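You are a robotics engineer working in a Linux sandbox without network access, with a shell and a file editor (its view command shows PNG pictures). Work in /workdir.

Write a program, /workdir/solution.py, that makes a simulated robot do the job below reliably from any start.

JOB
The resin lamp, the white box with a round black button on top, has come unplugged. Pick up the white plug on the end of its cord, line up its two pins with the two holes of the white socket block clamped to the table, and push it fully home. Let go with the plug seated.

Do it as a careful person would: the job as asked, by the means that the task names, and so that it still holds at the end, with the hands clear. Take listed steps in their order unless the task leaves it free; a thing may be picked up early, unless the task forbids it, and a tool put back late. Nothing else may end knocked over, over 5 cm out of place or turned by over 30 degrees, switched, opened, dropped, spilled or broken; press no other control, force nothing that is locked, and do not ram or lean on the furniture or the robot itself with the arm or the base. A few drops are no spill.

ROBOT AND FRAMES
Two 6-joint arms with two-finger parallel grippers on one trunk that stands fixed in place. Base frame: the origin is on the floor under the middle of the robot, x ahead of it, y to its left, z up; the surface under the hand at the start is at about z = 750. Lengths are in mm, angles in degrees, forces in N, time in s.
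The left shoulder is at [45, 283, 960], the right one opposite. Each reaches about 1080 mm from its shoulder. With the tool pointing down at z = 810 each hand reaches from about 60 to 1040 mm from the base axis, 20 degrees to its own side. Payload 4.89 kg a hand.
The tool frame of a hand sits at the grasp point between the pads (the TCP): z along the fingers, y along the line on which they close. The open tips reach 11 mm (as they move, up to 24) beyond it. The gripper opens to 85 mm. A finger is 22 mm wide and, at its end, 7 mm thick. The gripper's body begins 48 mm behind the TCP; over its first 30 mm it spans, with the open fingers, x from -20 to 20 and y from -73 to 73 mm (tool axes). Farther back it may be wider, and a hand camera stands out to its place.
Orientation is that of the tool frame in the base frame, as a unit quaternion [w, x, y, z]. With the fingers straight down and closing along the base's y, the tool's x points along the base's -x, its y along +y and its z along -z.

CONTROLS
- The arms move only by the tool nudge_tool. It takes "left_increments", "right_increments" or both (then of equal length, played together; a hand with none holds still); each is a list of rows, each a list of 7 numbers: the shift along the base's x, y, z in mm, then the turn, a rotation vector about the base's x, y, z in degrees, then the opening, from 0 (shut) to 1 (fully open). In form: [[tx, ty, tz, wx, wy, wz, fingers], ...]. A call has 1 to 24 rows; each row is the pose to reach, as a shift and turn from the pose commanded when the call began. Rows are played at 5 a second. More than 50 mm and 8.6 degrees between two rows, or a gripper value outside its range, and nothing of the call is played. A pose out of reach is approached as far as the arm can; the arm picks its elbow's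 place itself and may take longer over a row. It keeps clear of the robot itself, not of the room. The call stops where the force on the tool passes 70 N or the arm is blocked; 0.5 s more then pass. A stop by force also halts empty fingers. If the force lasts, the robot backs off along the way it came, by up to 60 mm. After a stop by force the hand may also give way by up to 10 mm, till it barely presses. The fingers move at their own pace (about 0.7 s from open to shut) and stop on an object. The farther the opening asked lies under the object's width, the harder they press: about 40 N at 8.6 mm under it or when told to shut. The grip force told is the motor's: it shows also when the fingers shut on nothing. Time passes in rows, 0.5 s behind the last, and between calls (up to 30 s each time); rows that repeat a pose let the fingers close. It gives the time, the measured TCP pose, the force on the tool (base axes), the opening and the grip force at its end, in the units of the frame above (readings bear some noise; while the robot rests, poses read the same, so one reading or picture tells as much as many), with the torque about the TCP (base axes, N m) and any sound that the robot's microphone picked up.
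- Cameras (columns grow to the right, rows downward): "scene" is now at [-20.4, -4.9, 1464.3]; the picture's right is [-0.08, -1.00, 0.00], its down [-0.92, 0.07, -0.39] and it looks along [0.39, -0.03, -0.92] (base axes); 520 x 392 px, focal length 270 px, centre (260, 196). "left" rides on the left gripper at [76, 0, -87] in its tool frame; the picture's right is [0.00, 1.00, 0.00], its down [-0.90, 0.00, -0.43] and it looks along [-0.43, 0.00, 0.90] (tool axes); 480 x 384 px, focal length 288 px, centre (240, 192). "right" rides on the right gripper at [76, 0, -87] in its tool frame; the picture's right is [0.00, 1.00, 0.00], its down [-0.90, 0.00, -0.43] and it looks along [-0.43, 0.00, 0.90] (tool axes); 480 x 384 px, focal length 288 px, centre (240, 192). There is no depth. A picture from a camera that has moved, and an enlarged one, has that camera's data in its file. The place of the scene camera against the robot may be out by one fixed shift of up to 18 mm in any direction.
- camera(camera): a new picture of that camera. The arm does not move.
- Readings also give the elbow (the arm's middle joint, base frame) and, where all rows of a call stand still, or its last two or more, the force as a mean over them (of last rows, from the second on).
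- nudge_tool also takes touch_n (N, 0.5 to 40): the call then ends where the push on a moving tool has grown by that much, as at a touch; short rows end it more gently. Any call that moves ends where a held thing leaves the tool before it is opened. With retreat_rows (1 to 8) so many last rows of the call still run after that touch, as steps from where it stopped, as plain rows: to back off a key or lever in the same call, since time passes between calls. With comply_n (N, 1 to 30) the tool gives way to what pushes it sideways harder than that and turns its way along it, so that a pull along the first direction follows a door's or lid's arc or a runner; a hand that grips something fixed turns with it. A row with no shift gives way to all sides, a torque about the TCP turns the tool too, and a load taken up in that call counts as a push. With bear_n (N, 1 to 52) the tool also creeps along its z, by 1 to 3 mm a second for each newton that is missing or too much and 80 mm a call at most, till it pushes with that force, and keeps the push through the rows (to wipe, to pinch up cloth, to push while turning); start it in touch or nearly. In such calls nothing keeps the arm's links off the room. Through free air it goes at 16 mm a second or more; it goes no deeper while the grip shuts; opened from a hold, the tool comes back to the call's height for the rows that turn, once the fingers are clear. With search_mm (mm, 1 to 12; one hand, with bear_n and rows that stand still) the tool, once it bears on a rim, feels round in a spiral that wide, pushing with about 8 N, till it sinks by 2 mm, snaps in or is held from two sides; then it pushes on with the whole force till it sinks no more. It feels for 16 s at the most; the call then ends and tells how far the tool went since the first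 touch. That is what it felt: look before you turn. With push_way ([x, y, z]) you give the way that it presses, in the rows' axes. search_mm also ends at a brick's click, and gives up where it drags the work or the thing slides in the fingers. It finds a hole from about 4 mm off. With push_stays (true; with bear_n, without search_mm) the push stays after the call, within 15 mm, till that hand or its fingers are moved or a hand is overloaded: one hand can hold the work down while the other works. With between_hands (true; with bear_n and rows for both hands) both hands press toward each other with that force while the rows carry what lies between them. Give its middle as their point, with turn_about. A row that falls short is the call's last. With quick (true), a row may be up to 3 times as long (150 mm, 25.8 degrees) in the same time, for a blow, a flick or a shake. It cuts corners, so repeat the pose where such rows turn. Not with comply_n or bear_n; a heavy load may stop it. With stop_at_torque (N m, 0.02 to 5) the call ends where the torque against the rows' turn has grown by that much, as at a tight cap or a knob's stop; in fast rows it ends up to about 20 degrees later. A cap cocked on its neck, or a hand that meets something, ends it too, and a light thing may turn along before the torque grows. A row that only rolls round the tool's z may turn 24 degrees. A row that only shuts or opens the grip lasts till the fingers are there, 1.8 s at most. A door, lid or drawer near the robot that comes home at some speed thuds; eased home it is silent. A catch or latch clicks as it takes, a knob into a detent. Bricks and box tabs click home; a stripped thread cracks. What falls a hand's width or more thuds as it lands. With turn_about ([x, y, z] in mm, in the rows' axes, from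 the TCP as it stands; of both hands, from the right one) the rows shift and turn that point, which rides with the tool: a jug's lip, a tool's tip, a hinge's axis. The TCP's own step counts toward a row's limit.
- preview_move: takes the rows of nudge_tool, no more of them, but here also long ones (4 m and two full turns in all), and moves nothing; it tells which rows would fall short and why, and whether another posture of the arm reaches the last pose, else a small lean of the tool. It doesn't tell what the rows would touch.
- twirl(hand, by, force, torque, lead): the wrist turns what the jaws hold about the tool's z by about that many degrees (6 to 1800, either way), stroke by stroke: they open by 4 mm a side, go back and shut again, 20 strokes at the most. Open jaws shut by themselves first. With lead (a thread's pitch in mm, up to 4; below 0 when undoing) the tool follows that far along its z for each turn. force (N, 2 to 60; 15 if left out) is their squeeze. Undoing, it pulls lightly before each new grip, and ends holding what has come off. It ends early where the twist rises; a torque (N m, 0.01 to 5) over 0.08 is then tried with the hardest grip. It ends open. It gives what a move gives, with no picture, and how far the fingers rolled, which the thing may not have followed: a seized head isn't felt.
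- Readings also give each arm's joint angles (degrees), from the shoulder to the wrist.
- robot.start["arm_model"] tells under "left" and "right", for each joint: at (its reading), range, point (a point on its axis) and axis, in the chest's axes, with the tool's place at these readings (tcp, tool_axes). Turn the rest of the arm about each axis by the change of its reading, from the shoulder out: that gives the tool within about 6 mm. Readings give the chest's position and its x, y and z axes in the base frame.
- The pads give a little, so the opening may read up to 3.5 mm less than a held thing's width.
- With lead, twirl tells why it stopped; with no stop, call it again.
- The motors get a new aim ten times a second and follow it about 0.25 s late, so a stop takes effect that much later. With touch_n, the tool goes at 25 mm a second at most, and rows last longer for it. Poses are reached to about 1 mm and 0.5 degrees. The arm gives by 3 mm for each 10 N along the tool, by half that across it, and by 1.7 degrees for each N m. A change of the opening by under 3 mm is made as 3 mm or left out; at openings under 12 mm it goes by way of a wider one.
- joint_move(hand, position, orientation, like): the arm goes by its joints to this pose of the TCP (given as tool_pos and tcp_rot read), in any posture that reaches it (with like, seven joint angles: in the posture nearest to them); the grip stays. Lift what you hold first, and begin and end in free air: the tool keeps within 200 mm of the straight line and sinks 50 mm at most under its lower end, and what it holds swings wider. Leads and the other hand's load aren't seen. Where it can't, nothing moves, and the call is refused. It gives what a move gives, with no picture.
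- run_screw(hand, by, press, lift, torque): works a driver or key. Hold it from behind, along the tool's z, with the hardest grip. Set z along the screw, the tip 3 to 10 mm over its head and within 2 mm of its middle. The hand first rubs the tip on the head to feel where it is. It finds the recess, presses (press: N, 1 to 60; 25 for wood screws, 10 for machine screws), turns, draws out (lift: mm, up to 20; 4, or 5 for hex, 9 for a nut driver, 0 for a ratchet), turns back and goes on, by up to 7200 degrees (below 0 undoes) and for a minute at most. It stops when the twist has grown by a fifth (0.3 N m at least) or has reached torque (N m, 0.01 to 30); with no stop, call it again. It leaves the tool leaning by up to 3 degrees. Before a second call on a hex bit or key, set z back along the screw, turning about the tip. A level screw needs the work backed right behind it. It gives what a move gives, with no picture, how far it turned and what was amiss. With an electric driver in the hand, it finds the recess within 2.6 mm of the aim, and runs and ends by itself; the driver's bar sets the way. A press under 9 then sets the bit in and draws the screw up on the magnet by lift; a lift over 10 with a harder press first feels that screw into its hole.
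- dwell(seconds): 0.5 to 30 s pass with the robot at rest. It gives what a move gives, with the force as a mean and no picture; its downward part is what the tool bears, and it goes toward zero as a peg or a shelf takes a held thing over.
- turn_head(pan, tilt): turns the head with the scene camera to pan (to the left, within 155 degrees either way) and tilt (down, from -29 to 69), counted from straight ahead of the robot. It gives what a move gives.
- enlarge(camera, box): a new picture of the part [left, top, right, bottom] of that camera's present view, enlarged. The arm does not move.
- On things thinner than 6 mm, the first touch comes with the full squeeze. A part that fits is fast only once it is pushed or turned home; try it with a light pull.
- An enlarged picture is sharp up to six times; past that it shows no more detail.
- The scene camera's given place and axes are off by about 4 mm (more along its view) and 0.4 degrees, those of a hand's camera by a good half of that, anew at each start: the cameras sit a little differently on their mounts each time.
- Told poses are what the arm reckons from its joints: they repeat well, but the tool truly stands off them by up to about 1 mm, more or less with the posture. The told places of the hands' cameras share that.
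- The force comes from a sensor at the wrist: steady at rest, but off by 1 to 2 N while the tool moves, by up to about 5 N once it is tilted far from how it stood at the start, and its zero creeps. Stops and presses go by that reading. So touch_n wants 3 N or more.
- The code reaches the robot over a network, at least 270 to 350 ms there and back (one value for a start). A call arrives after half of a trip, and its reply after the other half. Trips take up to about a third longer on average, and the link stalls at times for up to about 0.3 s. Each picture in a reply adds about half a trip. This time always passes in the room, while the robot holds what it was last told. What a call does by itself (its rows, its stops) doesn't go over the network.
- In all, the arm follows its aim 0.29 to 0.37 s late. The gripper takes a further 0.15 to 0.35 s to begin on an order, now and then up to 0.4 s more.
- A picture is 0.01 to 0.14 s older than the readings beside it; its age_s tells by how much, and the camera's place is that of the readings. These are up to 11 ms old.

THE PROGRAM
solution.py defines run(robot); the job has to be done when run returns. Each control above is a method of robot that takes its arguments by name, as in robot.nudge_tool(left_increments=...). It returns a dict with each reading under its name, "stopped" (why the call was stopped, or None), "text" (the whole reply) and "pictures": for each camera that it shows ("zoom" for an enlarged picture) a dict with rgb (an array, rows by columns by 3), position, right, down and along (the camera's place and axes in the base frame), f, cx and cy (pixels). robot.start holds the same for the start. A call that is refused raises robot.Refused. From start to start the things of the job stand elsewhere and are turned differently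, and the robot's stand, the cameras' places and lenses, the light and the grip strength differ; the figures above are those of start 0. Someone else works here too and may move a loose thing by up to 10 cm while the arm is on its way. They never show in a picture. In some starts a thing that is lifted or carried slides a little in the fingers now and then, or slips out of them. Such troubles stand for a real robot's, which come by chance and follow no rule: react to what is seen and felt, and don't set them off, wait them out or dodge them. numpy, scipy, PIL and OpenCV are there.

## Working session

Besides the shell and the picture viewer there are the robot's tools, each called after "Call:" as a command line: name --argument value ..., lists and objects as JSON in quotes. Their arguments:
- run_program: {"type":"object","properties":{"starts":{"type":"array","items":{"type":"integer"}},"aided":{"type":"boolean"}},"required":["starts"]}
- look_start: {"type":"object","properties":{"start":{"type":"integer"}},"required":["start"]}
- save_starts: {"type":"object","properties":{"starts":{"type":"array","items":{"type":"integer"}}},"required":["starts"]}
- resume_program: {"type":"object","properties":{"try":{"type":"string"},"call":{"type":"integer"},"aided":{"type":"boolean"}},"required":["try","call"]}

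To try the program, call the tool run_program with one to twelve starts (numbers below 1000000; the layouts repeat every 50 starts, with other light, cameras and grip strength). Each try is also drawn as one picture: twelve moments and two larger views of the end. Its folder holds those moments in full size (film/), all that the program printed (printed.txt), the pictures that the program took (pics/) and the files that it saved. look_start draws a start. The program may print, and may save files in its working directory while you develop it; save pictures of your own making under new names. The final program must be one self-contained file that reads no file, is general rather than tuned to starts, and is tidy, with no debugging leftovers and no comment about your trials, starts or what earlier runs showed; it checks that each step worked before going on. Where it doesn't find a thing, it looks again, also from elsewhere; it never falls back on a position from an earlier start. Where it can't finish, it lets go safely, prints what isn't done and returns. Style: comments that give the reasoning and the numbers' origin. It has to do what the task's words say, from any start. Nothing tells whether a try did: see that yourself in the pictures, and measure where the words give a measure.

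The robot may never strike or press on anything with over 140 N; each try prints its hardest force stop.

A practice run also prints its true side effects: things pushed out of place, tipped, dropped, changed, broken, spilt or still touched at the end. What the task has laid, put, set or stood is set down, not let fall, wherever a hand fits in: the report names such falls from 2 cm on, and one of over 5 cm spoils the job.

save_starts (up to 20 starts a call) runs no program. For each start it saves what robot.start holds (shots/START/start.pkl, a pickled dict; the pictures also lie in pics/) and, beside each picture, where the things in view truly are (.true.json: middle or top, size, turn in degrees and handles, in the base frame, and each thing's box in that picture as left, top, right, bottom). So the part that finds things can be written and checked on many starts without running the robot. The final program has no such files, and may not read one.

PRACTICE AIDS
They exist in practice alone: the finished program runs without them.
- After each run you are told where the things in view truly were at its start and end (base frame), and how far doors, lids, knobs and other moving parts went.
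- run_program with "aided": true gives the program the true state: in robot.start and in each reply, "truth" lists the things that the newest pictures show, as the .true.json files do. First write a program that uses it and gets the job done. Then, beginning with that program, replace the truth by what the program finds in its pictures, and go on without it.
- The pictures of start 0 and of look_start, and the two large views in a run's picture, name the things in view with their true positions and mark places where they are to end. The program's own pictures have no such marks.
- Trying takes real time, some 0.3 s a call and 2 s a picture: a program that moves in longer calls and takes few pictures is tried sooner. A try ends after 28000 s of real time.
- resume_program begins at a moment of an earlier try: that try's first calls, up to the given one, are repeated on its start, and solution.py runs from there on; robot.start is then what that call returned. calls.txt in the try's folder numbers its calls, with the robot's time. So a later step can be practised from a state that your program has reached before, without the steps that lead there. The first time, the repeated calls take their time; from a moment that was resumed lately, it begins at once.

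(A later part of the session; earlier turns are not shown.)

```bash
cd /workdir && sed -n 480,920p solution.py
```

```text
            row += (maps[direction, v, u] * weight).sum(1)
    found = []
    for index in np.argsort(-score, axis=None)[:600]:
        i, j = np.unravel_index(index, score.shape)
        # The bare body looks the same after a half turn about any of its axes.
        if all(np.linalg.norm(centres[i] - pose.p) > 5 or np.abs((turns[j] * pose.R).sum(0)).min() < 0.95
               for pose in found):
            found.append(Pose(centres[i], turns[j]))
            if len(found) == count:
                break
    return found


@functools.lru_cache(maxsize=None)
def all_turns(step):
    """The body's turns, about step degrees apart, without those that look alike."""
    turns = []
    for tilt in np.arange(0, 90.1, step):
        for way in circle(tilt, max(1, round(360 * np.sin(np.radians(tilt)) / step))):
            turns += [turn(way) @ turn(spin * Z) for spin in np.arange(0, 180, step)]
    return np.array(turns)


def by_whiteness(views, centres):
    """These places, first those where the body's core is white, and its surroundings least so, in all views."""
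    score = 0
    for view in views:
        shrink = 1.5 * view.scale(centres.mean(0))
        white = cv2.resize(whiteness(view), None, fx=1 / shrink, fy=1 / shrink, interpolation=cv2.INTER_AREA)
        lump = disc_mean(white, 0, 19 / 1.5) - 0.7 * disc_mean(white, 25 / 1.5, 31 / 1.5)
        score = score + ndimage.map_coordinates(lump, (view.project(centres) / shrink).T[::-1], order=1)
    return centres[np.argsort(-score)]


def best_of(fits):
    return max(fits, key=lambda found: found[1])


def find_body(views, centres):
    """The body's pose at one of these places, and its support."""
    centres = by_whiteness(views, centres)
    # Whiteness is a quick guide on the table, but none where the plug lies on something white.
    for part in (centres[:250], centres[:3000]):
        body, support = best_of(fit(body_outline, pose, views, (4, 3, 2, 1.5, 0.8), FREE)
                                for pose in rough_poses(views, part, all_turns(15), 5))
        if support > SURE_SUPPORT:
            break
    return body, support


def find_plug(views, guess, table_z):
    """The plug's pose from close pictures taken from several sides, and its support."""
    line = np.arange(-20, 21, 2.5)
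    body, _ = find_body(views, guess + grid(line, line, np.arange(-28, 29, 4)))
    # Sleeve and pins tell the body's four look-alike turns apart; and the pins cannot be under the table.
    poses = [body] + [body @ Pose(np.zeros(3), turn(180 * axis)) for axis in (X, Y, Z)]
    poses = [pose for pose in poses if pose(PLUG_POINTS)[:, 2].min() > table_z - 5] or poses
    plug, _ = best_of(fit(whole_outlines, pose, views, (0.8, 0.6), FREE) for pose in poses)
    # Each view is judged by itself, as the arm's error of up to a millimetre differs between them.
    arm_error = [0.7, 0.7, 0.7, 0.5, 0.5, 0.5]
    return plug, np.mean([fit(plug_outlines, plug, [view], (1.2, 0.8, 0.6), arm_error)[1] for view in views])


def find_held_plug(views, expected, axes):
    """The pose of a plug that may have slid or turned in the fingers, and its support; axes are the tool's."""
    def fitted(guess):
        return fit(held_outlines, guess, views, (4, 3, 2, 1.2, 0.8), [3, 3, 3, 6, 6, 6])

    nearby = fitted(expected)
    if nearby[1] > SURE_SUPPORT:
        return nearby
    # Flat pads let it shift only along their faces, and turn only about the line between them.
    line = np.arange(-14, 15, 2)
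    slid = [expected.moved(axes @ shift) for shift in grid(line[1::3], (0,), line[1::3])]
    turned = rough_poses(views, expected.p + grid(line, (0,), line) @ axes.T,
                         turn(grid(np.arange(-72, 73, 6)) * axes[:, 1]) @ expected.R, 4)
    jumps = [found for found in map(fitted, slid + turned) if found[1] > GOOD_SUPPORT]
    # In a single view the body pitched one way looks much like the body pitched the other way.
    # So the farther off a fit lies, the better it has to be: by 0.05 for 10 mm, 0.1 for 40 degrees.
    doubt = 0.005, 0.0025 / len(views)
    return max([nearby, *jumps], key=lambda found: found[1] - np.dot(doubt, found[0].gap(expected)))


# ---------------------------------------------------------------- the cord

CORD_RADIUS = 3.5                    # measured in close-ups
CORD_STEP = 6.0                      # short enough to follow its tightest bend


def cord_likeness(views, socket, points, ways):
    """From 0 to 1: how well the views show a white line through each point along its way."""
    likeness, looks = [], 0
    for view in views:
        pixels = view.project(points)
        across = unit(view.project(points + ways) - pixels)[:, ::-1] * [1, -1] * view.scale(points)[:, None]
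        offsets = CORD_RADIUS * np.array([-1.7, -0.5, 0, 0.5, 1.7])
        white = sample(view.log, pixels[:, None] + offsets[:, None] * across[:, None]).min(2)
        sight = unit(view.camera.p - points)
        shown = view.shows(pixels, 6) & (clearance(socket, points + grid((12, 24, 36))[:, None] * sight).min(0) > 0)
        likeness.append(shown * np.clip((white[:, 1:4].mean(1) - white[:, ::4].max(1)) / 0.25, 0, 1))
        looks = looks + shown
    # The best view is left out: alone it would agree with every point on its ray.
    return (np.sum(likeness, 0) - np.max(likeness, 0)) / np.maximum(looks - 1, 2)


def follow_cord(views, socket, plug):
    """Points along the cord from the plug on, as far as it shows (a beam search in space)."""
    bends = np.concatenate([np.zeros((1, 3)), circle(0.25, 6), circle(0.55, 12)])
    paths, ways, scores = plug(CORD_END)[None, None], -plug.R[None, :, 1], np.zeros(1)
    best, best_score = paths[0], 0.0
    for _ in range(60):              # 360 mm, more than the cord's length
        side = unit(np.cross(ways, Z + 0.01 * X))
        ways = unit(ways[:, None] + bends[:, :1] * side[:, None]
                    + bends[:, 1:2] * np.cross(ways, side)[:, None]).reshape(-1, 3)
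        paths = np.repeat(paths, len(bends), 0)
        ends = paths[:, -1] + CORD_STEP * ways
        # A step pays if a quarter of the views agree; bends and climbs cost a little.
        scores = ((scores[:, None] - 0.7 * (bends ** 2).sum(1)).ravel() - 0.3 * ways[:, 2] ** 2
                  + cord_likeness(views, socket, ends, ways) - 0.25)
        scores[(clearance(socket, ends) < 0) | (ends[:, 2] > socket.p[2] + 40)] = -np.inf
        # The search must not turn round and run back along the same stretch.
        scores[(np.linalg.norm((paths[:, :-4] - ends[:, None])[..., :2], axis=2) < 10).any(1)] = -np.inf
        order = np.argsort(-scores)
        _, first = np.unique((ends[order] / 2.5).round(), axis=0, return_index=True)
        keep = order[np.sort(first)[:120]]
        paths, ways, scores = np.concatenate([paths, ends[:, None]], 1)[keep], ways[keep], scores[keep]
        if scores[0] > best_score:
            best, best_score = paths[0], scores[0]
        elif scores[0] < best_score - 3:
            break
    return best


def runs_under_block(views, socket):
    """Whether the cord is caught under the block: a white line then meets its foot at a steep angle."""
    wall = box_points(*SOCKET_BOXES[1], 2)
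    foot = wall[np.abs(wall[:, 2] + FACE_HEIGHT - CORD_RADIUS) < 1]
    ways = np.concatenate([unit(circle(1, 24) + rise * Z) for rise in (0, 0.3)])
    foot, ways = np.repeat(foot, len(ways), 0), np.tile(ways, (len(foot), 1))
    steep = box_distance(foot + 20 * ways, *SOCKET_BOXES[1]) > 12
    likeness = [cord_likeness(views, socket, socket(foot + out * ways), ways @ socket.R.T) for out in range(5, 22, 4)]
    # A cord shows all along the line, a chance edge only in part: so the poorest three of five points count.
    return np.sort(likeness, 0)[:3].mean(0)[steep].max() > 0.45


# ---------------------------------------------------------------- the hand and the room round it

def tip_reach(width):
    """How far the finger tips reach beyond the TCP: 11 mm open, 24.5 shut, on an arc between."""
    return 24.5 - 13.3 * (width / 85) ** 2.7


def finger_boxes(width):
    """Both fingers in the tool frame, measured in side views: pad, its back, knuckle, links."""
    y, tip = width / 2, tip_reach(width)
    right = np.array([((-11, y, tip - 38), (11, y + 7, tip)),
                      ((-7.5, y + 7, tip - 44), (7.5, y + 13.5, tip - 6)),
                      ((-15, y - 4, tip - 58), (15, y + 33, tip - 43)),
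                      ((-18, y / 2, -55), (18, min(y + 40, 75), tip - 58)),
                      ((-18, 10, -90), (18, 72, -55))])
    left = right.copy()
    left[:, :, 1] = -right[:, ::-1, 1]
    return [*right, *left]


HAND_BOXES = (((-18, -42, -97), (18, 42, -48)),          # palm
              ((58, -13, -112), (96, 13, -76)),          # camera
              ((-56, -15, -120), (-33, 15, -80)),        # cable box
              ((-42, -42, -200), (42, 42, -97)))         # body and wrist


@functools.lru_cache(maxsize=None)
def hand_points(width):
    """Points on the hand, dense on the fingers, which come closest to things."""
    boxes = [(box, 4 if box[1][2] > 0 else 7) for box in finger_boxes(width)]
    return np.concatenate([box_points(*box, step) for box, step in boxes + [(box, 12) for box in HAND_BOXES]])


def agreement(views, centre, reach, step):
    """For each point of a level square: how well the views agree on the pattern there, up to 1."""
    total = squares = looks = 0
    for view in views:
        plan, shown, _ = view.plan(view.log, centre, reach, step)
        pattern = plan - cv2.GaussianBlur(plan, (0, 0), 1.6)
        contrast = np.sqrt(cv2.blur((pattern ** 2).sum(2), (5, 5)) + (0.5 * view.grain) ** 2 + 0.01 ** 2)
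        shown = cv2.erode(shown.astype(np.uint8), np.ones((7, 7), np.uint8))
        pattern *= (shown / contrast)[..., None]
        total, squares, looks = total + pattern, squares + pattern ** 2, looks + shown
    # The mean correlation of all pairs of views; fewer than four views count for less.
    return cv2.blur((total ** 2 - squares).sum(2), (5, 5)) / np.maximum(looks * (looks - 1.0), 10)


class Room:
    """What stands round the plug, other than its cord and the socket block.

    Pictures from several places agree on an edge only at its true height. All
    under such an edge is taken as solid.
    """

    REACH, STEP = 150.0, 2.0

    def __init__(self, views, socket, plug, cord):
        line = np.arange(-self.REACH, self.REACH + 1, self.STEP)
        levels = np.arange(0, 170, 2 * self.STEP)
        middle = np.append(plug.p[:2], socket.p[2] - FACE_HEIGHT)
        score = np.array([agreement(views, middle + z * Z, self.REACH, self.STEP) for z in levels])
        heights = levels[score.argmax(0)]
        tops = (middle + grid(line, line, (0,))).reshape(*heights.shape, 3) + heights[..., None] * Z
        # Bright things smear out by about 12 mm. Specks of a few cells are chance matches.
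        known = np.min([KDTree(cord).query(tops)[0] - CORD_RADIUS, clearance(socket, tops),
                        box_distance(plug.inverse()(tops), *PLUG_BOX)], 0)
        found = (score.max(0) > 0.45) & (known > 12) & (np.abs(tops - middle)[..., :2].max(2) < self.REACH - 9)
        patches = ndimage.label(found, np.ones((3, 3)))[0]
        found &= np.bincount(patches.ravel())[patches] >= 8
        self.tops = tops[found]
        self.corner, self.cell = middle - self.REACH * (X + Y), self.STEP * np.array([1, 1, 2])
        solid = levels <= np.where(found, heights, 0)[..., None]
        self.distances = ndimage.distance_transform_edt(~solid, self.cell)

    def clearance(self, points):
        return ndimage.map_coordinates(self.distances, ((points - self.corner) / self.cell).T, order=0, cval=60)


# ---------------------------------------------------------------- moving and looking

WRIST_RANGE = 166.0      # the last joint turns 175 degrees either way from the arm's heading; less a margin
FULL_OPENING = 85.0


class Trouble(Exception):
    """A step did not work out; the text says which."""


def tool_axes(angles):
    """The tool's axes from its lean (x and y of a rotation vector) and its spin about the vertical."""
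    return turn(angles * (X + Y)) @ turn(angles * Z) @ DOWN


def enlarged(robot, camera, view, point, reach):
    """A close picture of all within reach of a point; view is the camera as it stands."""
    half = np.clip(reach * view.scale(point) / view.size[1], 1 / 12, 0.5) * view.size    # sharp up to six times
    low = np.clip(view.project(point) - half, 0, view.size - 2 * half)
    box = [int(round(edge)) for edge in (*low, *(low + 2 * half))]
    return View(robot.enlarge(camera=camera, box=box)["pictures"]["zoom"], view.mount)


class Hand:
    """One arm with its gripper and its camera."""

    def __init__(self, robot, side):
        self.robot, self.side = robot, side
        self.shoulder = np.array([45.0, 283.0 if side == "left" else -283.0, 960.0])     # from the task sheet
        self.read(robot.start)
        self.opening = self.width
        self.view = View(robot.start["pictures"][side], np.zeros(6))
        self.camera = self.pose.inverse() @ self.view.told

    def read(self, reply):
        w, x, y, z = reply[self.side + "_tcp_rot"]
        self.pose = Pose(np.array(reply[self.side + "_tool_pos"], float),
                         Rotation.from_quat([x, y, z, w]).as_matrix())
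        self.force = np.array(reply[self.side + "_ft_force"], float)
        self.width = reply[self.side + "_gripper_width"]
        self.stopped = reply["stopped"]
        self.blocked = "blocked" in (self.stopped or "")     # the arm itself has met something

    def facing(self, point):
        """The arm's heading when the hand is at a point."""
        return heading(point - self.shoulder)

    def angles(self, pose):
        """The inverse of tool_axes, with the spin counted the way that the wrist can turn."""
        lean = -uprighting(-pose.R[:, 2])
        spin = heading((turn(-lean) @ pose.R @ DOWN)[:, 0])
        return lean + (self.facing(pose.p) + wrap(spin - self.facing(pose.p))) * Z

    def can_spin_to(self, pose):
        return abs(self.angles(pose)[2] - self.facing(pose.p)) < WRIST_RANGE

    def line(self, start, end, pivot=np.zeros(3), step=40.0):
        """Poses after start up to end, with the tool's point pivot on a straight line."""
        first, last = self.angles(start), self.angles(end)
        way = end(pivot) - start(pivot)
        angle = abs(last[2] - first[2]) + np.linalg.norm(last[:2] - first[:2])
        count = int(max(np.linalg.norm(way) / step, angle / 7.5)) + 1    # a row may take 50 mm and 8.6 degrees
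        poses = []
        for share in np.arange(1, count + 1) / count:
            axes = tool_axes(first + share * (last - first))
            poses.append(Pose(start(pivot) + share * way - axes @ pivot, axes))
        return poses

    def rows(self, poses):
        """A call's rows for these poses. They count from the measured pose, so errors don't add up."""
        rows, last = [], np.zeros(3)
        for pose in poses:
            vector = turn_vector(pose.R @ self.pose.R.T)
            # Past half a turn the shortest rotation vector flips over: go on the same way round instead.
            last = min(vector, vector - 360 * unit(vector), key=lambda way: np.linalg.norm(way - last))
            rows.append([*map(float, pose.p - self.pose.p), *map(float, last), min(self.opening / FULL_OPENING, 1.0)])
        return {self.side + "_increments": rows}

    def play(self, poses, **options):
        self.read(self.robot.nudge_tool(**self.rows(poses), **options))

    def can_reach(self, target):
        """Whether the arm gets to a pose from above: near the trunk it cannot lean every way."""
        before = target.moved(-60 * target.R[:, 2])
        # Every sixth pose of the way makes sure that the wrist is turned the right way round.
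        way = self.line(self.pose, before.moved(100 * Z))[::-6][::-1]
        return "short" not in self.robot.preview_move(**self.rows([*way, before, target]))["text"]

    def move(self, target, pivot=np.zeros(3), step=40.0, **options):
        """Go straight to a pose, and tell whether the tool got there."""
        poses = self.line(self.pose, target, pivot, step)
        for first in range(0, len(poses), 21):       # 21 rows turn by less than half a turn
            rows = poses[first:first + 21]
            self.play(rows + rows[-1:], **options)   # the repeated row lets the arm catch up
            distance, angle = self.pose.gap(rows[-1])    # the arm gives by up to 3 mm for 10 N
            if self.stopped or distance > 5 or angle > 3:
                return False
        return True

    def grip(self, opening):
        self.opening = opening
        self.play([self.pose])

    def wide_view(self):
        picture = self.robot.camera(camera=self.side)["pictures"][self.side]
        return View(picture, self.view.mount).hide(self.pose, finger_boxes(self.width))

    def close_view(self, point, reach):
        self.view.told = self.pose @ self.camera
        return enlarged(self.robot, self.side, self.view, point, reach)


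# ---------------------------------------------------------------- choosing a grasp

# Costs only rank the options. A millimetre off the middle of the plug costs about 1, a cord
# that doubles back 70, and setting the plug down to take it anew 150, as does a likely touch.

# tool: the tool's pose in the plug's frame; width: of what the pads hold; opening: on the way in.
Grasp = namedtuple("Grasp", "tool width opening cost")
# pick: the tool's pose; goal: where the plug is to go; seat: whether that is the socket.
Plan = namedtuple("Plan", "grasp pick goal seat")

HOVER = 4.0              # the pins' tips over the face before they go in
EASY_DEPTH = 12.0        # so far the pins go in with a light push
MOST_LEAN = 42.0         # beyond this the knuckles come lower than the finger tips


def holds():
    """Ways to hold the body: the width held, the point between the tips, the turn from upright, the cost."""
    # Across the two flat sides.
    for shift, pitch, depth in grid((0, -7, 7), np.arange(-180, 180, 10), (6, 1)):
        axes = turn(pitch * X) @ turn(90 * Z)
        cost = abs(shift) + 0.2 * min(abs(pitch), 60) + 3 * (6 - depth)
        yield 2 * BODY[0], shift * Y - depth * axes[:, 2], axes, cost
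    # Across front and back, 1 mm clear of the sleeve: for a plug that lies on its side or close to something.
    for side, tilt in grid((1, -1), np.arange(-30, 211, 15)):
        axes = turn(side * tilt * Y)
        depth = 8 - tilt / 3 * (0 < tilt < 45)       # keeps the pad's corner over the body's underside
        beside = side * np.sign(90 - tilt) * (SLEEVE_RADIUS + 12) * axes[:, 0] - depth * axes[:, 2]
        over = (SLEEVE_RADIUS + 1) * axes[:, 2]
        tips = CORD_END * Z + (over if abs(tilt - 90) <= 45 else beside)
        yield 2 * BODY[1], tips, axes, 8 + 0.3 * min(abs(tilt), 60)


def grasps():
    """Each hold with the hand either way round, and opened amply or barely."""
    for (width, tips, axes, cost), spin, (room, more) in itertools.product(
            holds(), (0, 180), ((22, 0), (14, 4), (8, 12))):
        tool = Pose(tips + tip_reach(width) * axes[:, 2], axes @ turn(spin * Z) @ DOWN)
        yield Grasp(tool, width, width + room, cost + more)


def plug_over(socket, cord_side, gap):
    """The plug lined up with the holes, its cord toward cord_side * x, its body this far over the face."""
    return socket @ Pose((BODY[2] + gap) * Z, turn(90 * cord_side * Z))


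def lean_of(pose):
    return np.degrees(np.arccos(np.clip(-pose.R[2, 2], -1, 1)))


class Planner:
    """Chooses how to take the plug and which way round to put it in."""

    def __init__(self, hand, socket, plug, plug_views, socket_views):
        self.hand, self.socket, self.plug = hand, socket, plug
        self.cord = cord = follow_cord(plug_views + socket_views, socket, plug)
        self.room = Room(plug_views, socket, plug, cord)
        # The whole cord is 310 mm long. The block may pin it down, which leaves a third of it free.
        cut_short = len(cord) * CORD_STEP < 220
        self.caught = (np.linalg.norm(plug.p - socket.p) < 200
                       and (cut_short or runs_under_block(plug_views + socket_views, socket)))
        self.loose = not (self.caught or cut_short)      # free, and seen all the way to the lamp
        # How far the cord leaves the plug to the left of the straight way to its other end.
        bearings = np.degrees(np.unwrap(np.arctan2(*(cord - plug.p).T[1::-1])))
        self.bulge = bearings[0] - bearings[-1]
        self.spot = self.free_spot()
        self.out_of_reach = []

    def turning_cost(self, pick, place, goal):
        """A free cord is to leave the plug within a right angle of the way to the lamp.

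        With more it has to double back: it then tugs at the lamp and may get under
        the plug. Beyond a half turn it is wound into a loop.
        """
        spin = self.hand.angles(place)[2] - self.hand.angles(pick)[2]
        swing = wrap(heading(self.cord[-1] - goal.p) - heading(self.cord[-1] - self.plug.p))
        wound = abs(self.bulge + spin - swing)
        return 0.02 * abs(spin) + 70 * (wound > 90) + 150 * (wound > 180) if self.loose else 0.1 * abs(spin)

    def crowding_cost(self, grasp, tool):
        """Grows as the hand, coming in along its fingers, nears things; infinite where it meets table or block."""
        open_ = hand_points(grasp.opening)
        points = np.concatenate([hand_points(grasp.width), open_, open_ - 20 * Z, open_ - 40 * Z])
        gap = clearance(self.socket, tool(points)).min()
        if gap < 2:
            return np.inf
        # Tall things stand close to the camera and are placed less well: the hand's upper part gets 6 mm more.
        near = self.room.clearance(tool(points)) - 6 * (points[:, 2] < -55)
        touching = (near < 3).sum()
        return 3 * max(7 - gap, 0) + 4 * max(12 - near.min(), 0) + 150 * (touching > 0) + 8 * np.sqrt(touching)

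    def handling_cost(self, plan):
        """For what is in the hand's way where it takes the plug and, if on the table, where it leaves it."""
        cord = plan.pick.inverse()(self.cord[2:])
        on_cord = sum((box_distance(cord, *box) < CORD_RADIUS).sum() for box in finger_boxes(plan.grasp.opening))
        leaving = 0 if plan.seat else self.crowding_cost(plan.grasp, plan.goal @ plan.grasp.tool)
        return 8 * on_cord + self.crowding_cost(plan.grasp, plan.pick) + leaving

    def seating_options(self, grasp, pick):
        """The ways round that the plug can go into the socket from this grasp, each with its cost."""
        for cord_side in (1, -1) if self.loose else (1,):
            goal = plug_over(self.socket, cord_side, PIN_LENGTH - EASY_DEPTH)
            place = goal @ grasp.tool
            # A hand that leans by over 30 degrees pushes poorly, and one that leans by over
            # 15 to the right comes between the plug and the other hand's camera.
            if lean_of(place) < 31 and place.R[1, 2] < 0.27 and self.hand.can_spin_to(place):
                yield 0.5 * lean_of(place) + self.turning_cost(pick, place, goal), goal, True
```

```bash
cd /workdir && sed -n 920,1363p solution.py
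```

```text
                yield 0.5 * lean_of(place) + self.turning_cost(pick, place, goal), goal, True

    def free_spot(self):
        """A place on the table near the plug, with room round it and within a caught cord's reach."""
        line = np.arange(-100, 101, 10)
        spots = self.plug.p * (X + Y) + grid(line, line, (self.socket.p[2] - FACE_HEIGHT + 5,))
        local = self.socket.inverse()(spots)
        # The block sits at the table's edge: behind its middle there is no table.
        room = np.min([box_distance(local, *SOCKET_BOXES[1]), self.room.clearance(spots), local[:, 0]], 0)
        stretch = np.maximum(np.linalg.norm(local[:, :2] - [45, 0], axis=1) - 65, 0) * self.caught
        return spots[np.argmax(np.minimum(room, 60) - stretch - 0.2 * np.linalg.norm(spots - self.plug.p, axis=1))]

    def righting_options(self, grasp, pick):
        """The plug set down at the free spot, as upright as this grasp allows and with a free cord unwound."""
        righting = uprighting(self.plug.R[:, 2])
        spin = np.clip(-self.bulge, -120, 120) if self.loose else 0
        if abs(self.hand.angles(pick)[2] + spin - self.hand.facing(self.spot)) > WRIST_RANGE - 20:
            return
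        for share in np.linspace(1, 0.2, 9):
            axes = turn(spin * Z) @ turn(share * righting) @ self.plug.R
            goal = Pose(self.spot - (PLUG_POINTS @ axes[2]).min() * Z, axes)
            if lean_of(goal @ grasp.tool) < MOST_LEAN:
                yield 150 + (1 - share) * np.linalg.norm(righting), goal, False

    def plan(self, failed):
        """The cheapest plan whose pick is unlike the tool poses that failed before."""
        options = []
        for grasp in grasps():
            pick = self.plug @ grasp.tool
            if lean_of(pick) < MOST_LEAN and self.hand.can_spin_to(pick):
                cost = grasp.cost + 0.3 * lean_of(pick) + sum(
                    40 * (distance < 15 and angle < 15) for distance, angle in map(pick.gap, failed))
                options += [(cost + more, Plan(grasp, pick, goal, seat)) for more, goal, seat in
                            (*self.seating_options(grasp, pick), *self.righting_options(grasp, pick))]
        # Best first: the dearer checks are made only on an option that still leads the queue.
        queue = [(cost, number, False, plan) for number, (cost, plan) in enumerate(options)]
        heapq.heapify(queue)
        while queue and queue[0][0] < np.inf:
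            cost, number, priced, plan = heapq.heappop(queue)
            place = plan.goal @ plan.grasp.tool
            if not priced:
                heapq.heappush(queue, (cost + self.handling_cost(plan), number, True, plan))
            elif (clearance(self.socket, place(hand_points(plan.grasp.opening))).min() > 1
                  and self.in_reach(plan.pick.moved(-5 * Z)) and self.in_reach(place.moved(-12 * Z))):
                return plan
        raise Trouble("there is no room for the hand round the plug")

    def in_reach(self, tool):
        """Ask the robot, unless a pose much like this one was out of its reach."""
        if any(distance < 30 and angle < 6 for distance, angle in map(tool.gap, self.out_of_reach)):
            return False
        if not self.hand.can_reach(tool):
            self.out_of_reach.append(tool)
            return False
        return True

    def sweeps_clear(self, start, end, held):
        """Whether the held plug and the hand pass the table and the block between two poses of the plug."""
        points = np.concatenate([held(PLUG_POINTS), hand_points(self.hand.width)])
        tools = self.hand.line(start @ held.inverse(), end @ held.inverse(), held(CORD_END), 6)
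        # What is closer than 3 mm to begin with must just not come closer still.
        least = np.minimum(clearance(self.socket, (start @ held.inverse())(points)) - 0.5, 3)
        return all((clearance(self.socket, tool(points)) > least).all() for tool in tools)

    def route(self, held, hover, higher):
        """The plug's poses on its way to the holes. The cord must not get tight or lie over the face."""
        plug = self.hand.pose @ held

        def level_with(pose, other):
            return pose.moved((other(PLUG_POINTS)[:, 2].min() - pose(PLUG_POINTS)[:, 2].min()) * Z)

        if not self.caught:
            # Turn the plug in the air beside the block, where the cord can swing round, then come in with
            # the cord trailing. Stay high enough to lift it off the block and to pass over what is on the way.
            behind = -hover.R[:, 1]
            to_lamp = unit((self.cord[-1] - hover.p) * (X + Y))
            aside = 90 * behind if behind @ self.socket.R[:, 0] > 0 else 30 * to_lamp
            tops = self.room.tops
            in_way = KDTree(np.linspace(plug.p, hover.p + aside, 30)[:, :2]).query(tops[:, :2])[0] < 40
            height = np.clip(tops[in_way, 2].max(initial=0) + 10 - self.socket.p[2], 35, 65)
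            stage = hover.moved(aside + (height + higher) * Z)
            return level_with(plug, stage), stage, hover.moved(6 * Z)
        # Little cord is free. So stay low, and keep the cord's end over the place where it comes out.
        stage = hover.moved(26 * self.socket.R[:, 0] + 2 * Z)
        line = np.arange(-48, 49, 8)
        tools = [self.hand.pose] + self.hand.line(self.hand.pose, stage @ held.inverse())
        lifted = [level_with(tool @ held, stage) for tool in tools[:len(tools) // 2:2]]
        ways = [pose.moved((stage(CORD_END) - pose(CORD_END)) * (X + Y) + shift)
                for pose in lifted for shift in grid(line, line, (0,))]
        # The stiff cord runs straight on for a little way from the sleeve.
        ways.sort(key=lambda way: np.linalg.norm(way(CORD_END - 12 * Y) - stage(CORD_END) * (X + Y) - TABLE_Z * Z))
        clear = (way for way in ways if self.sweeps_clear(plug, way, held) and self.sweeps_clear(way, stage, held))
        return next(clear, lifted[0]), stage


# ---------------------------------------------------------------- the job

SURVEY_HEIGHT = 205.0    # of the TCP over the table: the tips pass well over the clay roller, 135 mm high
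TOUCH = 6.0              # a moving tool's force reading is off by up to 2 N, a tilted one's by up to 5
HOME_PUSH = 40.0         # a push fit takes up to 30 N; the rest is for friction and the reading's error
HOME_GAP = 1.2           # the side view tells the gap under the plug to about half of this
ATTEMPTS = 8             # setting the plug down to take it anew uses up one as well


class Job:
    def __init__(self, robot):
        self.robot = robot
        self.hand, self.observer = Hand(robot, "left"), Hand(robot, "right")
        self.socket, self.socket_views = None, []
        self.held = None                 # the plug's pose in the tool frame, while it is held
        self.watching = False            # whether the right hand is at its post beside the socket
        self.last_seen = []              # the plug's last known place, once there is one
        self.spot = None                 # where the plug can be set down
        self.stuck = False               # whether it is in the holes but won't go home
        self.failed = []                 # tool poses at which a pick went wrong

    # ------------------------------------------------------------ getting about

    def rise(self, hand, height=SURVEY_HEIGHT):
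        if hand.pose.p[2] < TABLE_Z + height - 5:
            hand.move(hand.pose.moved((TABLE_Z + height - hand.pose.p[2]) * Z))

    def travel(self, hand, target):
        """To a pose by way of the free air over the bench."""
        self.rise(hand)
        above = target.moved(max(TABLE_Z + SURVEY_HEIGHT - target.p[2], 0) * Z)
        return hand.move(above) and (above.p[2] == target.p[2] or hand.move(target, step=15, touch_n=TOUCH))

    def park_observer(self):
        """Out to the right, clear of the left arm and of the head's view."""
        if self.watching:
            self.rise(self.observer, 280)
        self.watching = False
        self.observer.move(Pose(self.observer.shoulder + [360, -320, 120], DOWN))

    def post_observer(self):
        """Put the right camera 330 mm beside the socket and 22 degrees up: it sees under the plug from there."""
        if not self.watching:
            along = turn(-22 * X) @ Y
            camera = Pose(self.socket.p + 20 * Z - 330 * along, np.stack([-X, np.cross(X, along), along], 1))
            self.watching = True
            if not self.travel(self.observer, camera @ self.observer.camera.inverse()):
                raise Trouble("the right hand did not get to where it sees the socket")

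    def circle_round(self, point, reach, step):
        """Wide and close pictures of a point from four sides: the camera sits 76 mm off the tool's axis."""
        hand = self.hand
        way = 1 if hand.angles(hand.pose)[2] < hand.facing(point) else -1
        wide, close = [], []
        for spin in range(-135, 136, step):
            axes = tool_axes((hand.facing(point) + way * spin) * Z)
            self.travel(hand, Pose(np.append(point[:2], TABLE_Z + SURVEY_HEIGHT), axes))
            wide.append(hand.wide_view())
            if spin % 90:
                close.append(hand.close_view(point, reach))
        return wide, close

    # ------------------------------------------------------------ finding things

    def measure_socket(self, guess):
        """Fit the socket and the left camera's mount together; whether that worked."""
        wide, close = self.circle_round(guess, 60, 90)
        faces = [face for face in (find_face(view, guess, 35) for view in close) if face]
        if not faces:
            return False
        # The socket is level. Its height and the camera's cannot be told apart, so the table's settles it.
        # The spreads of the mount are those of the task sheet.
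        socket, support = fit(socket_outlines, short_end_forward(faces[0], wide), close, (5, 4, 2.5, 1.5, 0.8, 0.8),
                              [5, 5, 0.8, 0.01, 0.01, 5], [2, 2, 3.5, 0.25, 0.25, 0.25])
        if support < GOOD_SUPPORT:
            self.hand.view.mount[:] = 0
            return False
        self.socket, self.socket_views = socket, wide
        return True

    def find_socket(self):
        """Look for it from the head; failing that, with the head turned and the left arm out of the way."""
        for head in (None, (0, 60), (30, 60), (-30, 60), (0, 45)):
            if head:
                self.robot.turn_head(pan=head[0], tilt=head[1])
                self.travel(self.hand, Pose(self.hand.shoulder + [430, 200, 120], DOWN))
            scene = View(self.robot.camera(camera="scene")["pictures"]["scene"], np.zeros(6))
            for guess in socket_candidates(scene)[:3]:
                face = find_face(enlarged(self.robot, "scene", scene, guess, 90), guess, 50)
                if face and self.measure_socket(face.p):
                    return
        raise Trouble("the socket was not found")

    def likeliest_place(self, overview, rejected):
        """Look closely at each place where the plug may be; the one that looks most like it, or None."""
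        line = np.arange(-30, 31, 2.5)
        # On the white block the plug makes no white lump of its own.
        on_block = self.socket(grid((-35, 15), (-22, 22), (20,)))
        best, best_support = None, 0.65
        for guess in (*self.last_seen, *plug_candidates(overview, self.socket), *on_block):
            if (np.abs(overview.project(guess) - overview.centre) < overview.size / 2 - 15).all():
                body, support = find_body([self.hand.close_view(guess, 60)], guess + grid(line, line, (-10, 10)))
                if support > SURE_SUPPORT:
                    return body.p
                if support > best_support and all(np.linalg.norm(body.p - place) > 40 for place in rejected):
                    best, best_support = body.p, support
        return best

    def find_plug(self):
        """The plug's pose and the wide pictures of its surroundings."""
        hand = self.hand
        rejected = []
        # The lean turns the camera downward. The fingers hide the far side, so it stands well forward.
        lookouts = self.socket([(280, -60, 0), (120, -60, 0), (330, -200, 0), (200, 120, 0), (280, -60, 0)])
        for spot in (*(place + 120 * X for place in self.last_seen), *lookouts):
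            self.travel(hand, Pose(np.append(spot[:2], TABLE_Z + 340), tool_axes(25 * Y)))
            overview = hand.wide_view()
            guess = self.likeliest_place(overview, rejected)
            if guess is not None:
                wide, close = self.circle_round(guess, 55, 45)
                plug, support = find_plug(close, guess, self.socket.p[2] - FACE_HEIGHT)
                if support > GOOD_SUPPORT:
                    self.last_seen = [plug.p]
                    return plug, wide + [overview]
                rejected.append(guess)
        raise Trouble("the plug was not found")

    def socket_pair(self, plug):
        """Close pictures of a plug at the socket from both hands, each camera set true on the ring and the holes."""
        own, side = self.hand.close_view(plug.p - 5 * Z, 44), self.observer.close_view(self.socket.p + 22 * Z, 48)
        fingers = self.hand.pose, finger_boxes(self.hand.width)
        # The left camera's mount is known; what is left is the arm's own error of up to a millimetre.
        own.mount = own.mount.copy()
        fit(socket_outlines, self.socket, [own.hide(*fingers).hide(plug, [(-BODY, BODY)])], (2, 1.2, 0.8),
            FIXED, [0.7, 0.7, 0.7, 0.05, 0.05, 0.05])
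        own.unhidden[:] = 1
        fit(socket_outlines, self.socket, [side.hide(*fingers)], (6, 3, 1.5, 0.8), FIXED, [2, 2, 2, 0.25, 0.25, 0.25])
        return [own, side]

    def check_grip(self, grasp):
        """Measure anew how the plug sits in the fingers: it may slide, or turn between the pads."""
        hand = self.hand
        if hand.width < grasp.width - 6:     # the pads' give accounts for 3.5 mm at most
            self.held = None
            raise Trouble("the plug slipped out of the fingers")
        expected = hand.pose @ self.held
        views = self.socket_pair(expected) if self.watching else [hand.close_view(expected.p - 3 * Z, 40)]
        plug, support = find_held_plug(views, expected, hand.pose.R)
        if support < 0.5:
            raise Trouble("the plug does not sit in the fingers as it should")
        self.held, self.last_seen = hand.pose.inverse() @ plug, [plug.p]

    # ------------------------------------------------------------ handling the plug

    def pick_up(self, plug, plan):
        """Come down along the fingers from 60 mm off, and close them on the plug."""
        hand, grasp = self.hand, plan.grasp
        hand.opening = grasp.opening
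        if not self.travel(hand, plan.pick.moved(-60 * plan.pick.R[:, 2])):
            self.failed.append(plan.pick)
            raise Trouble("the hand did not get over the plug")
        # Someone may have moved the plug meanwhile.
        view = hand.close_view(plug.p, 45).hide(hand.pose, finger_boxes(hand.width))
        seen, support = fit(plug_outlines, plug, [view], (3, 2, 1.2, 0.8), [1.5, 1.5, 0.5, 1, 1, 2])
        if support < POOR_SUPPORT or seen.gap(plug)[0] > 4:
            raise Trouble("the plug is no longer where it was")
        if not hand.move(seen @ grasp.tool, step=10, touch_n=TOUCH):
            self.failed.append(plan.pick)
            raise Trouble("the hand met something on the way to the plug")
        hand.grip(0)
        if not -5 < hand.width - grasp.width < 7:    # with the cord between pad and plug it would be wider
            self.failed.append(plan.pick)
            raise Trouble("the fingers did not close on the plug")
        self.held = hand.pose.inverse() @ seen
        self.check_grip(grasp)

    def bring(self, plug, grasp, most=10.0):
        """Move the held plug to a pose, its cord's end in a straight line, and check the grip."""
        target = plug @ self.held.inverse()
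        # To follow such a turn the hand would have to lie down, with its wrist among the things on the bench.
        if lean_of(target) > MOST_LEAN + 5:
            raise Trouble("the plug has turned too far in the fingers")
        arrived = self.hand.move(target, pivot=self.held(CORD_END), step=15, touch_n=most)
        if self.hand.blocked:
            raise Trouble("the arm met something")
        self.check_grip(grasp)
        return arrived

    def carry(self, plan, planner):
        """Bring the plug near the holes. Where it is held back, measure the grip and go on from there."""
        hover = plan.goal.moved((EASY_DEPTH + HOVER) * Z)
        # A free cord may drag the lamp along; a caught one is stiff, and takes a firmer pull to bend.
        for number, force in enumerate((14, 14, 20, 20) if planner.caught else (7, 7, 7, 10)):
            if all(self.bring(pose, plan.grasp, force) for pose in planner.route(self.held, hover, 15 * number)):
                break
        else:
            raise Trouble("the cord or something else held the plug back")
        self.post_observer()
        self.check_grip(plan.grasp)

    def line_up(self, plan):
        """Move the pins over the holes till both cameras agree that they are there."""
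        hover = plan.goal.moved((EASY_DEPTH + HOVER) * Z)
        for _ in range(5):
            self.bring(hover, plan.grasp, 14)
            plug = self.hand.pose @ self.held
            # The holes are 0.5 mm wider in radius than the pins, whose tips taper by another 1.2 mm.
            if np.linalg.norm((plug(PIN_MIDDLE) - hover(PIN_MIDDLE))[:2]) < 0.8 and plug.gap(hover)[1] < 2:
                return

    def gap_under(self, plug):
        """How far the plug's body is from the face; infinite unless its pins are in the holes."""
        tips, middle = self.socket.inverse()(plug([PIN_MIDDLE, -BODY[2] * Z]))
        return middle[2] if tips[2] < -2.5 and np.linalg.norm(tips[:2]) < 8 else np.inf

    def push(self, force, **options):
        self.hand.play([self.hand.pose] * 8, bear_n=force, push_way=[0, 0, -1], **options)

    def insert(self, plan):
        """Feel the pins into the holes, and push as far as this grasp allows."""
        hand = self.hand
        for _ in range(3):
            self.line_up(plan)
            hand.move(hand.pose.moved(-(HOVER + EASY_DEPTH) * Z), step=2, touch_n=7)
            if self.gap_under(hand.pose @ self.held) == np.inf:
                self.push(15, search_mm=4)
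            self.check_grip(plan.grasp)
            if self.gap_under(hand.pose @ self.held) < np.inf:
                return self.push(HOME_PUSH)
            hand.move(hand.pose.moved(HOVER * Z))
        raise Trouble("the pins did not go into the holes")

    def let_go(self, opening):
        """Open the fingers and draw them back along their length."""
        hand = self.hand
        hand.grip(opening)
        self.held = None
        hand.move(hand.pose.moved(-45 * hand.pose.R[:, 2]), step=15)

    def set_down(self):
        """Take the held plug to the free spot, lower it till it stands on something, and let go."""
        hand = self.hand
        points = hand.pose(self.held(PLUG_POINTS))
        across = (self.spot - points.mean(0)) * (X + Y)
        if np.linalg.norm(across) > 15:
            lifted = hand.pose.moved(max(self.socket.p[2] + 8 - points[:, 2].min(), 0) * Z)
            if hand.move(lifted, step=15, touch_n=20):
                hand.move(lifted.moved(across), step=15, touch_n=10)
        # A taut cord going slack feels like a touch too, so go on till the plug is down or is borne up.
        for _ in range(6):
            points = hand.pose(self.held(PLUG_POINTS))
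            if clearance(self.socket, points).min() < 1.5 or hand.force[2] > 7:
                break
            drop = points[:, 2].min() - (self.socket.p[2] - FACE_HEIGHT)
            if not hand.move(hand.pose.moved(-(drop + 2) * Z), step=5, touch_n=5) and hand.blocked:
                break
        self.let_go(hand.width + 16)

    def seen_gap(self, goal):
        """Look from the side at the plug in the socket, with the left hand off it."""
        self.post_observer()
        views = [view.hide(self.hand.pose, finger_boxes(self.hand.width)) for view in self.socket_pair(goal)]
        plug, support = best_of(fit(plug_outlines, goal.moved(gap * Z), views, (3, 2, 1.2, 0.8), [1, 1, 3, 3, 3, 2])
                                for gap in np.arange(0, PIN_LENGTH, 4))
        return self.gap_under(plug) if support > POOR_SUPPORT else np.inf

    def press_home(self, gap):
        """Push on the plug's back with the shut finger tips."""
        hand = self.hand
        top = self.socket((gap + 2 * BODY[2] + tip_reach(0)) * Z)
        axes = tool_axes((-180 if hand.angles(hand.pose)[2] < -90 else 0) * Z)
        hand.opening = 0
        hand.move(Pose(top + 25 * Z, axes))
        hand.move(Pose(top - 4 * Z, axes), step=3, touch_n=5)
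        self.push(HOME_PUSH)
        hand.move(Pose(top + 50 * Z, axes), step=15)
        hand.grip(60)

    def settle(self, plug):
        """With the fingers off the plug, look whether it is home, and press on it if it isn't."""
        for presses in range(3):
            gap = self.seen_gap(plug_over(self.socket, -np.sign(plug.R[:, 1] @ self.socket.R[:, 0]), 0))
            if gap == np.inf:
                raise Trouble("the plug did not stay in the socket")
            if gap < HOME_GAP:
                return
            if presses < 2:
                self.press_home(gap)
        self.stuck = True
        raise Trouble("the plug did not go fully home")

    def attempt(self):
        """One go from looking for the plug to letting go of it; whether it is then home."""
        plug, views = self.find_plug()
        in_socket = self.gap_under(plug) < np.inf
        if self.stuck or not in_socket:
            planner = Planner(self.hand, self.socket, plug, views, self.socket_views)
            plan, self.spot = planner.plan(self.failed), planner.spot
            self.pick_up(plug, plan)
            self.stuck = False
            if in_socket:                    # draw it straight out first
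                self.bring(plug.moved((PIN_LENGTH + HOVER) * Z), plan.grasp, 30)
            if not plan.seat:                # it lies badly: put it down better, and take it anew
                self.bring(plug.moved(25 * Z), plan.grasp)
                self.bring(plan.goal.moved(25 * Z), plan.grasp)
                self.set_down()
                return False
            self.carry(plan, planner)
            self.insert(plan)
            self.let_go(plan.grasp.opening)
            plug = plan.goal
        self.settle(plug)
        return True

    def back_off(self):
        """Leave the plug standing somewhere, and take both hands away."""
        hand = self.hand
        if self.held is not None:
            self.set_down()
        elif hand.pose.p[2] < TABLE_Z + 130:
            self.let_go(max(hand.opening, hand.width + 12))
        self.rise(hand)
        self.park_observer()

    def do(self):
        self.park_observer()
        self.find_socket()
        for _ in range(ATTEMPTS):
            try:
                if self.attempt():
                    return
            except (Trouble, self.robot.Refused) as trouble:
                print(f"Starting over: {trouble}.")
            self.back_off()
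            self.hand.opening = FULL_OPENING
        raise Trouble("all attempts are used up")


def run(robot):
    job = Job(robot)
    try:
        job.do()
        print("The plug is home.")
    except (Trouble, robot.Refused) as trouble:
        print(f"The plug is not home in the socket: {trouble}.")
    try:
        job.back_off()
    except robot.Refused as trouble:
        print(f"The hands are not clear: {trouble}.")
```

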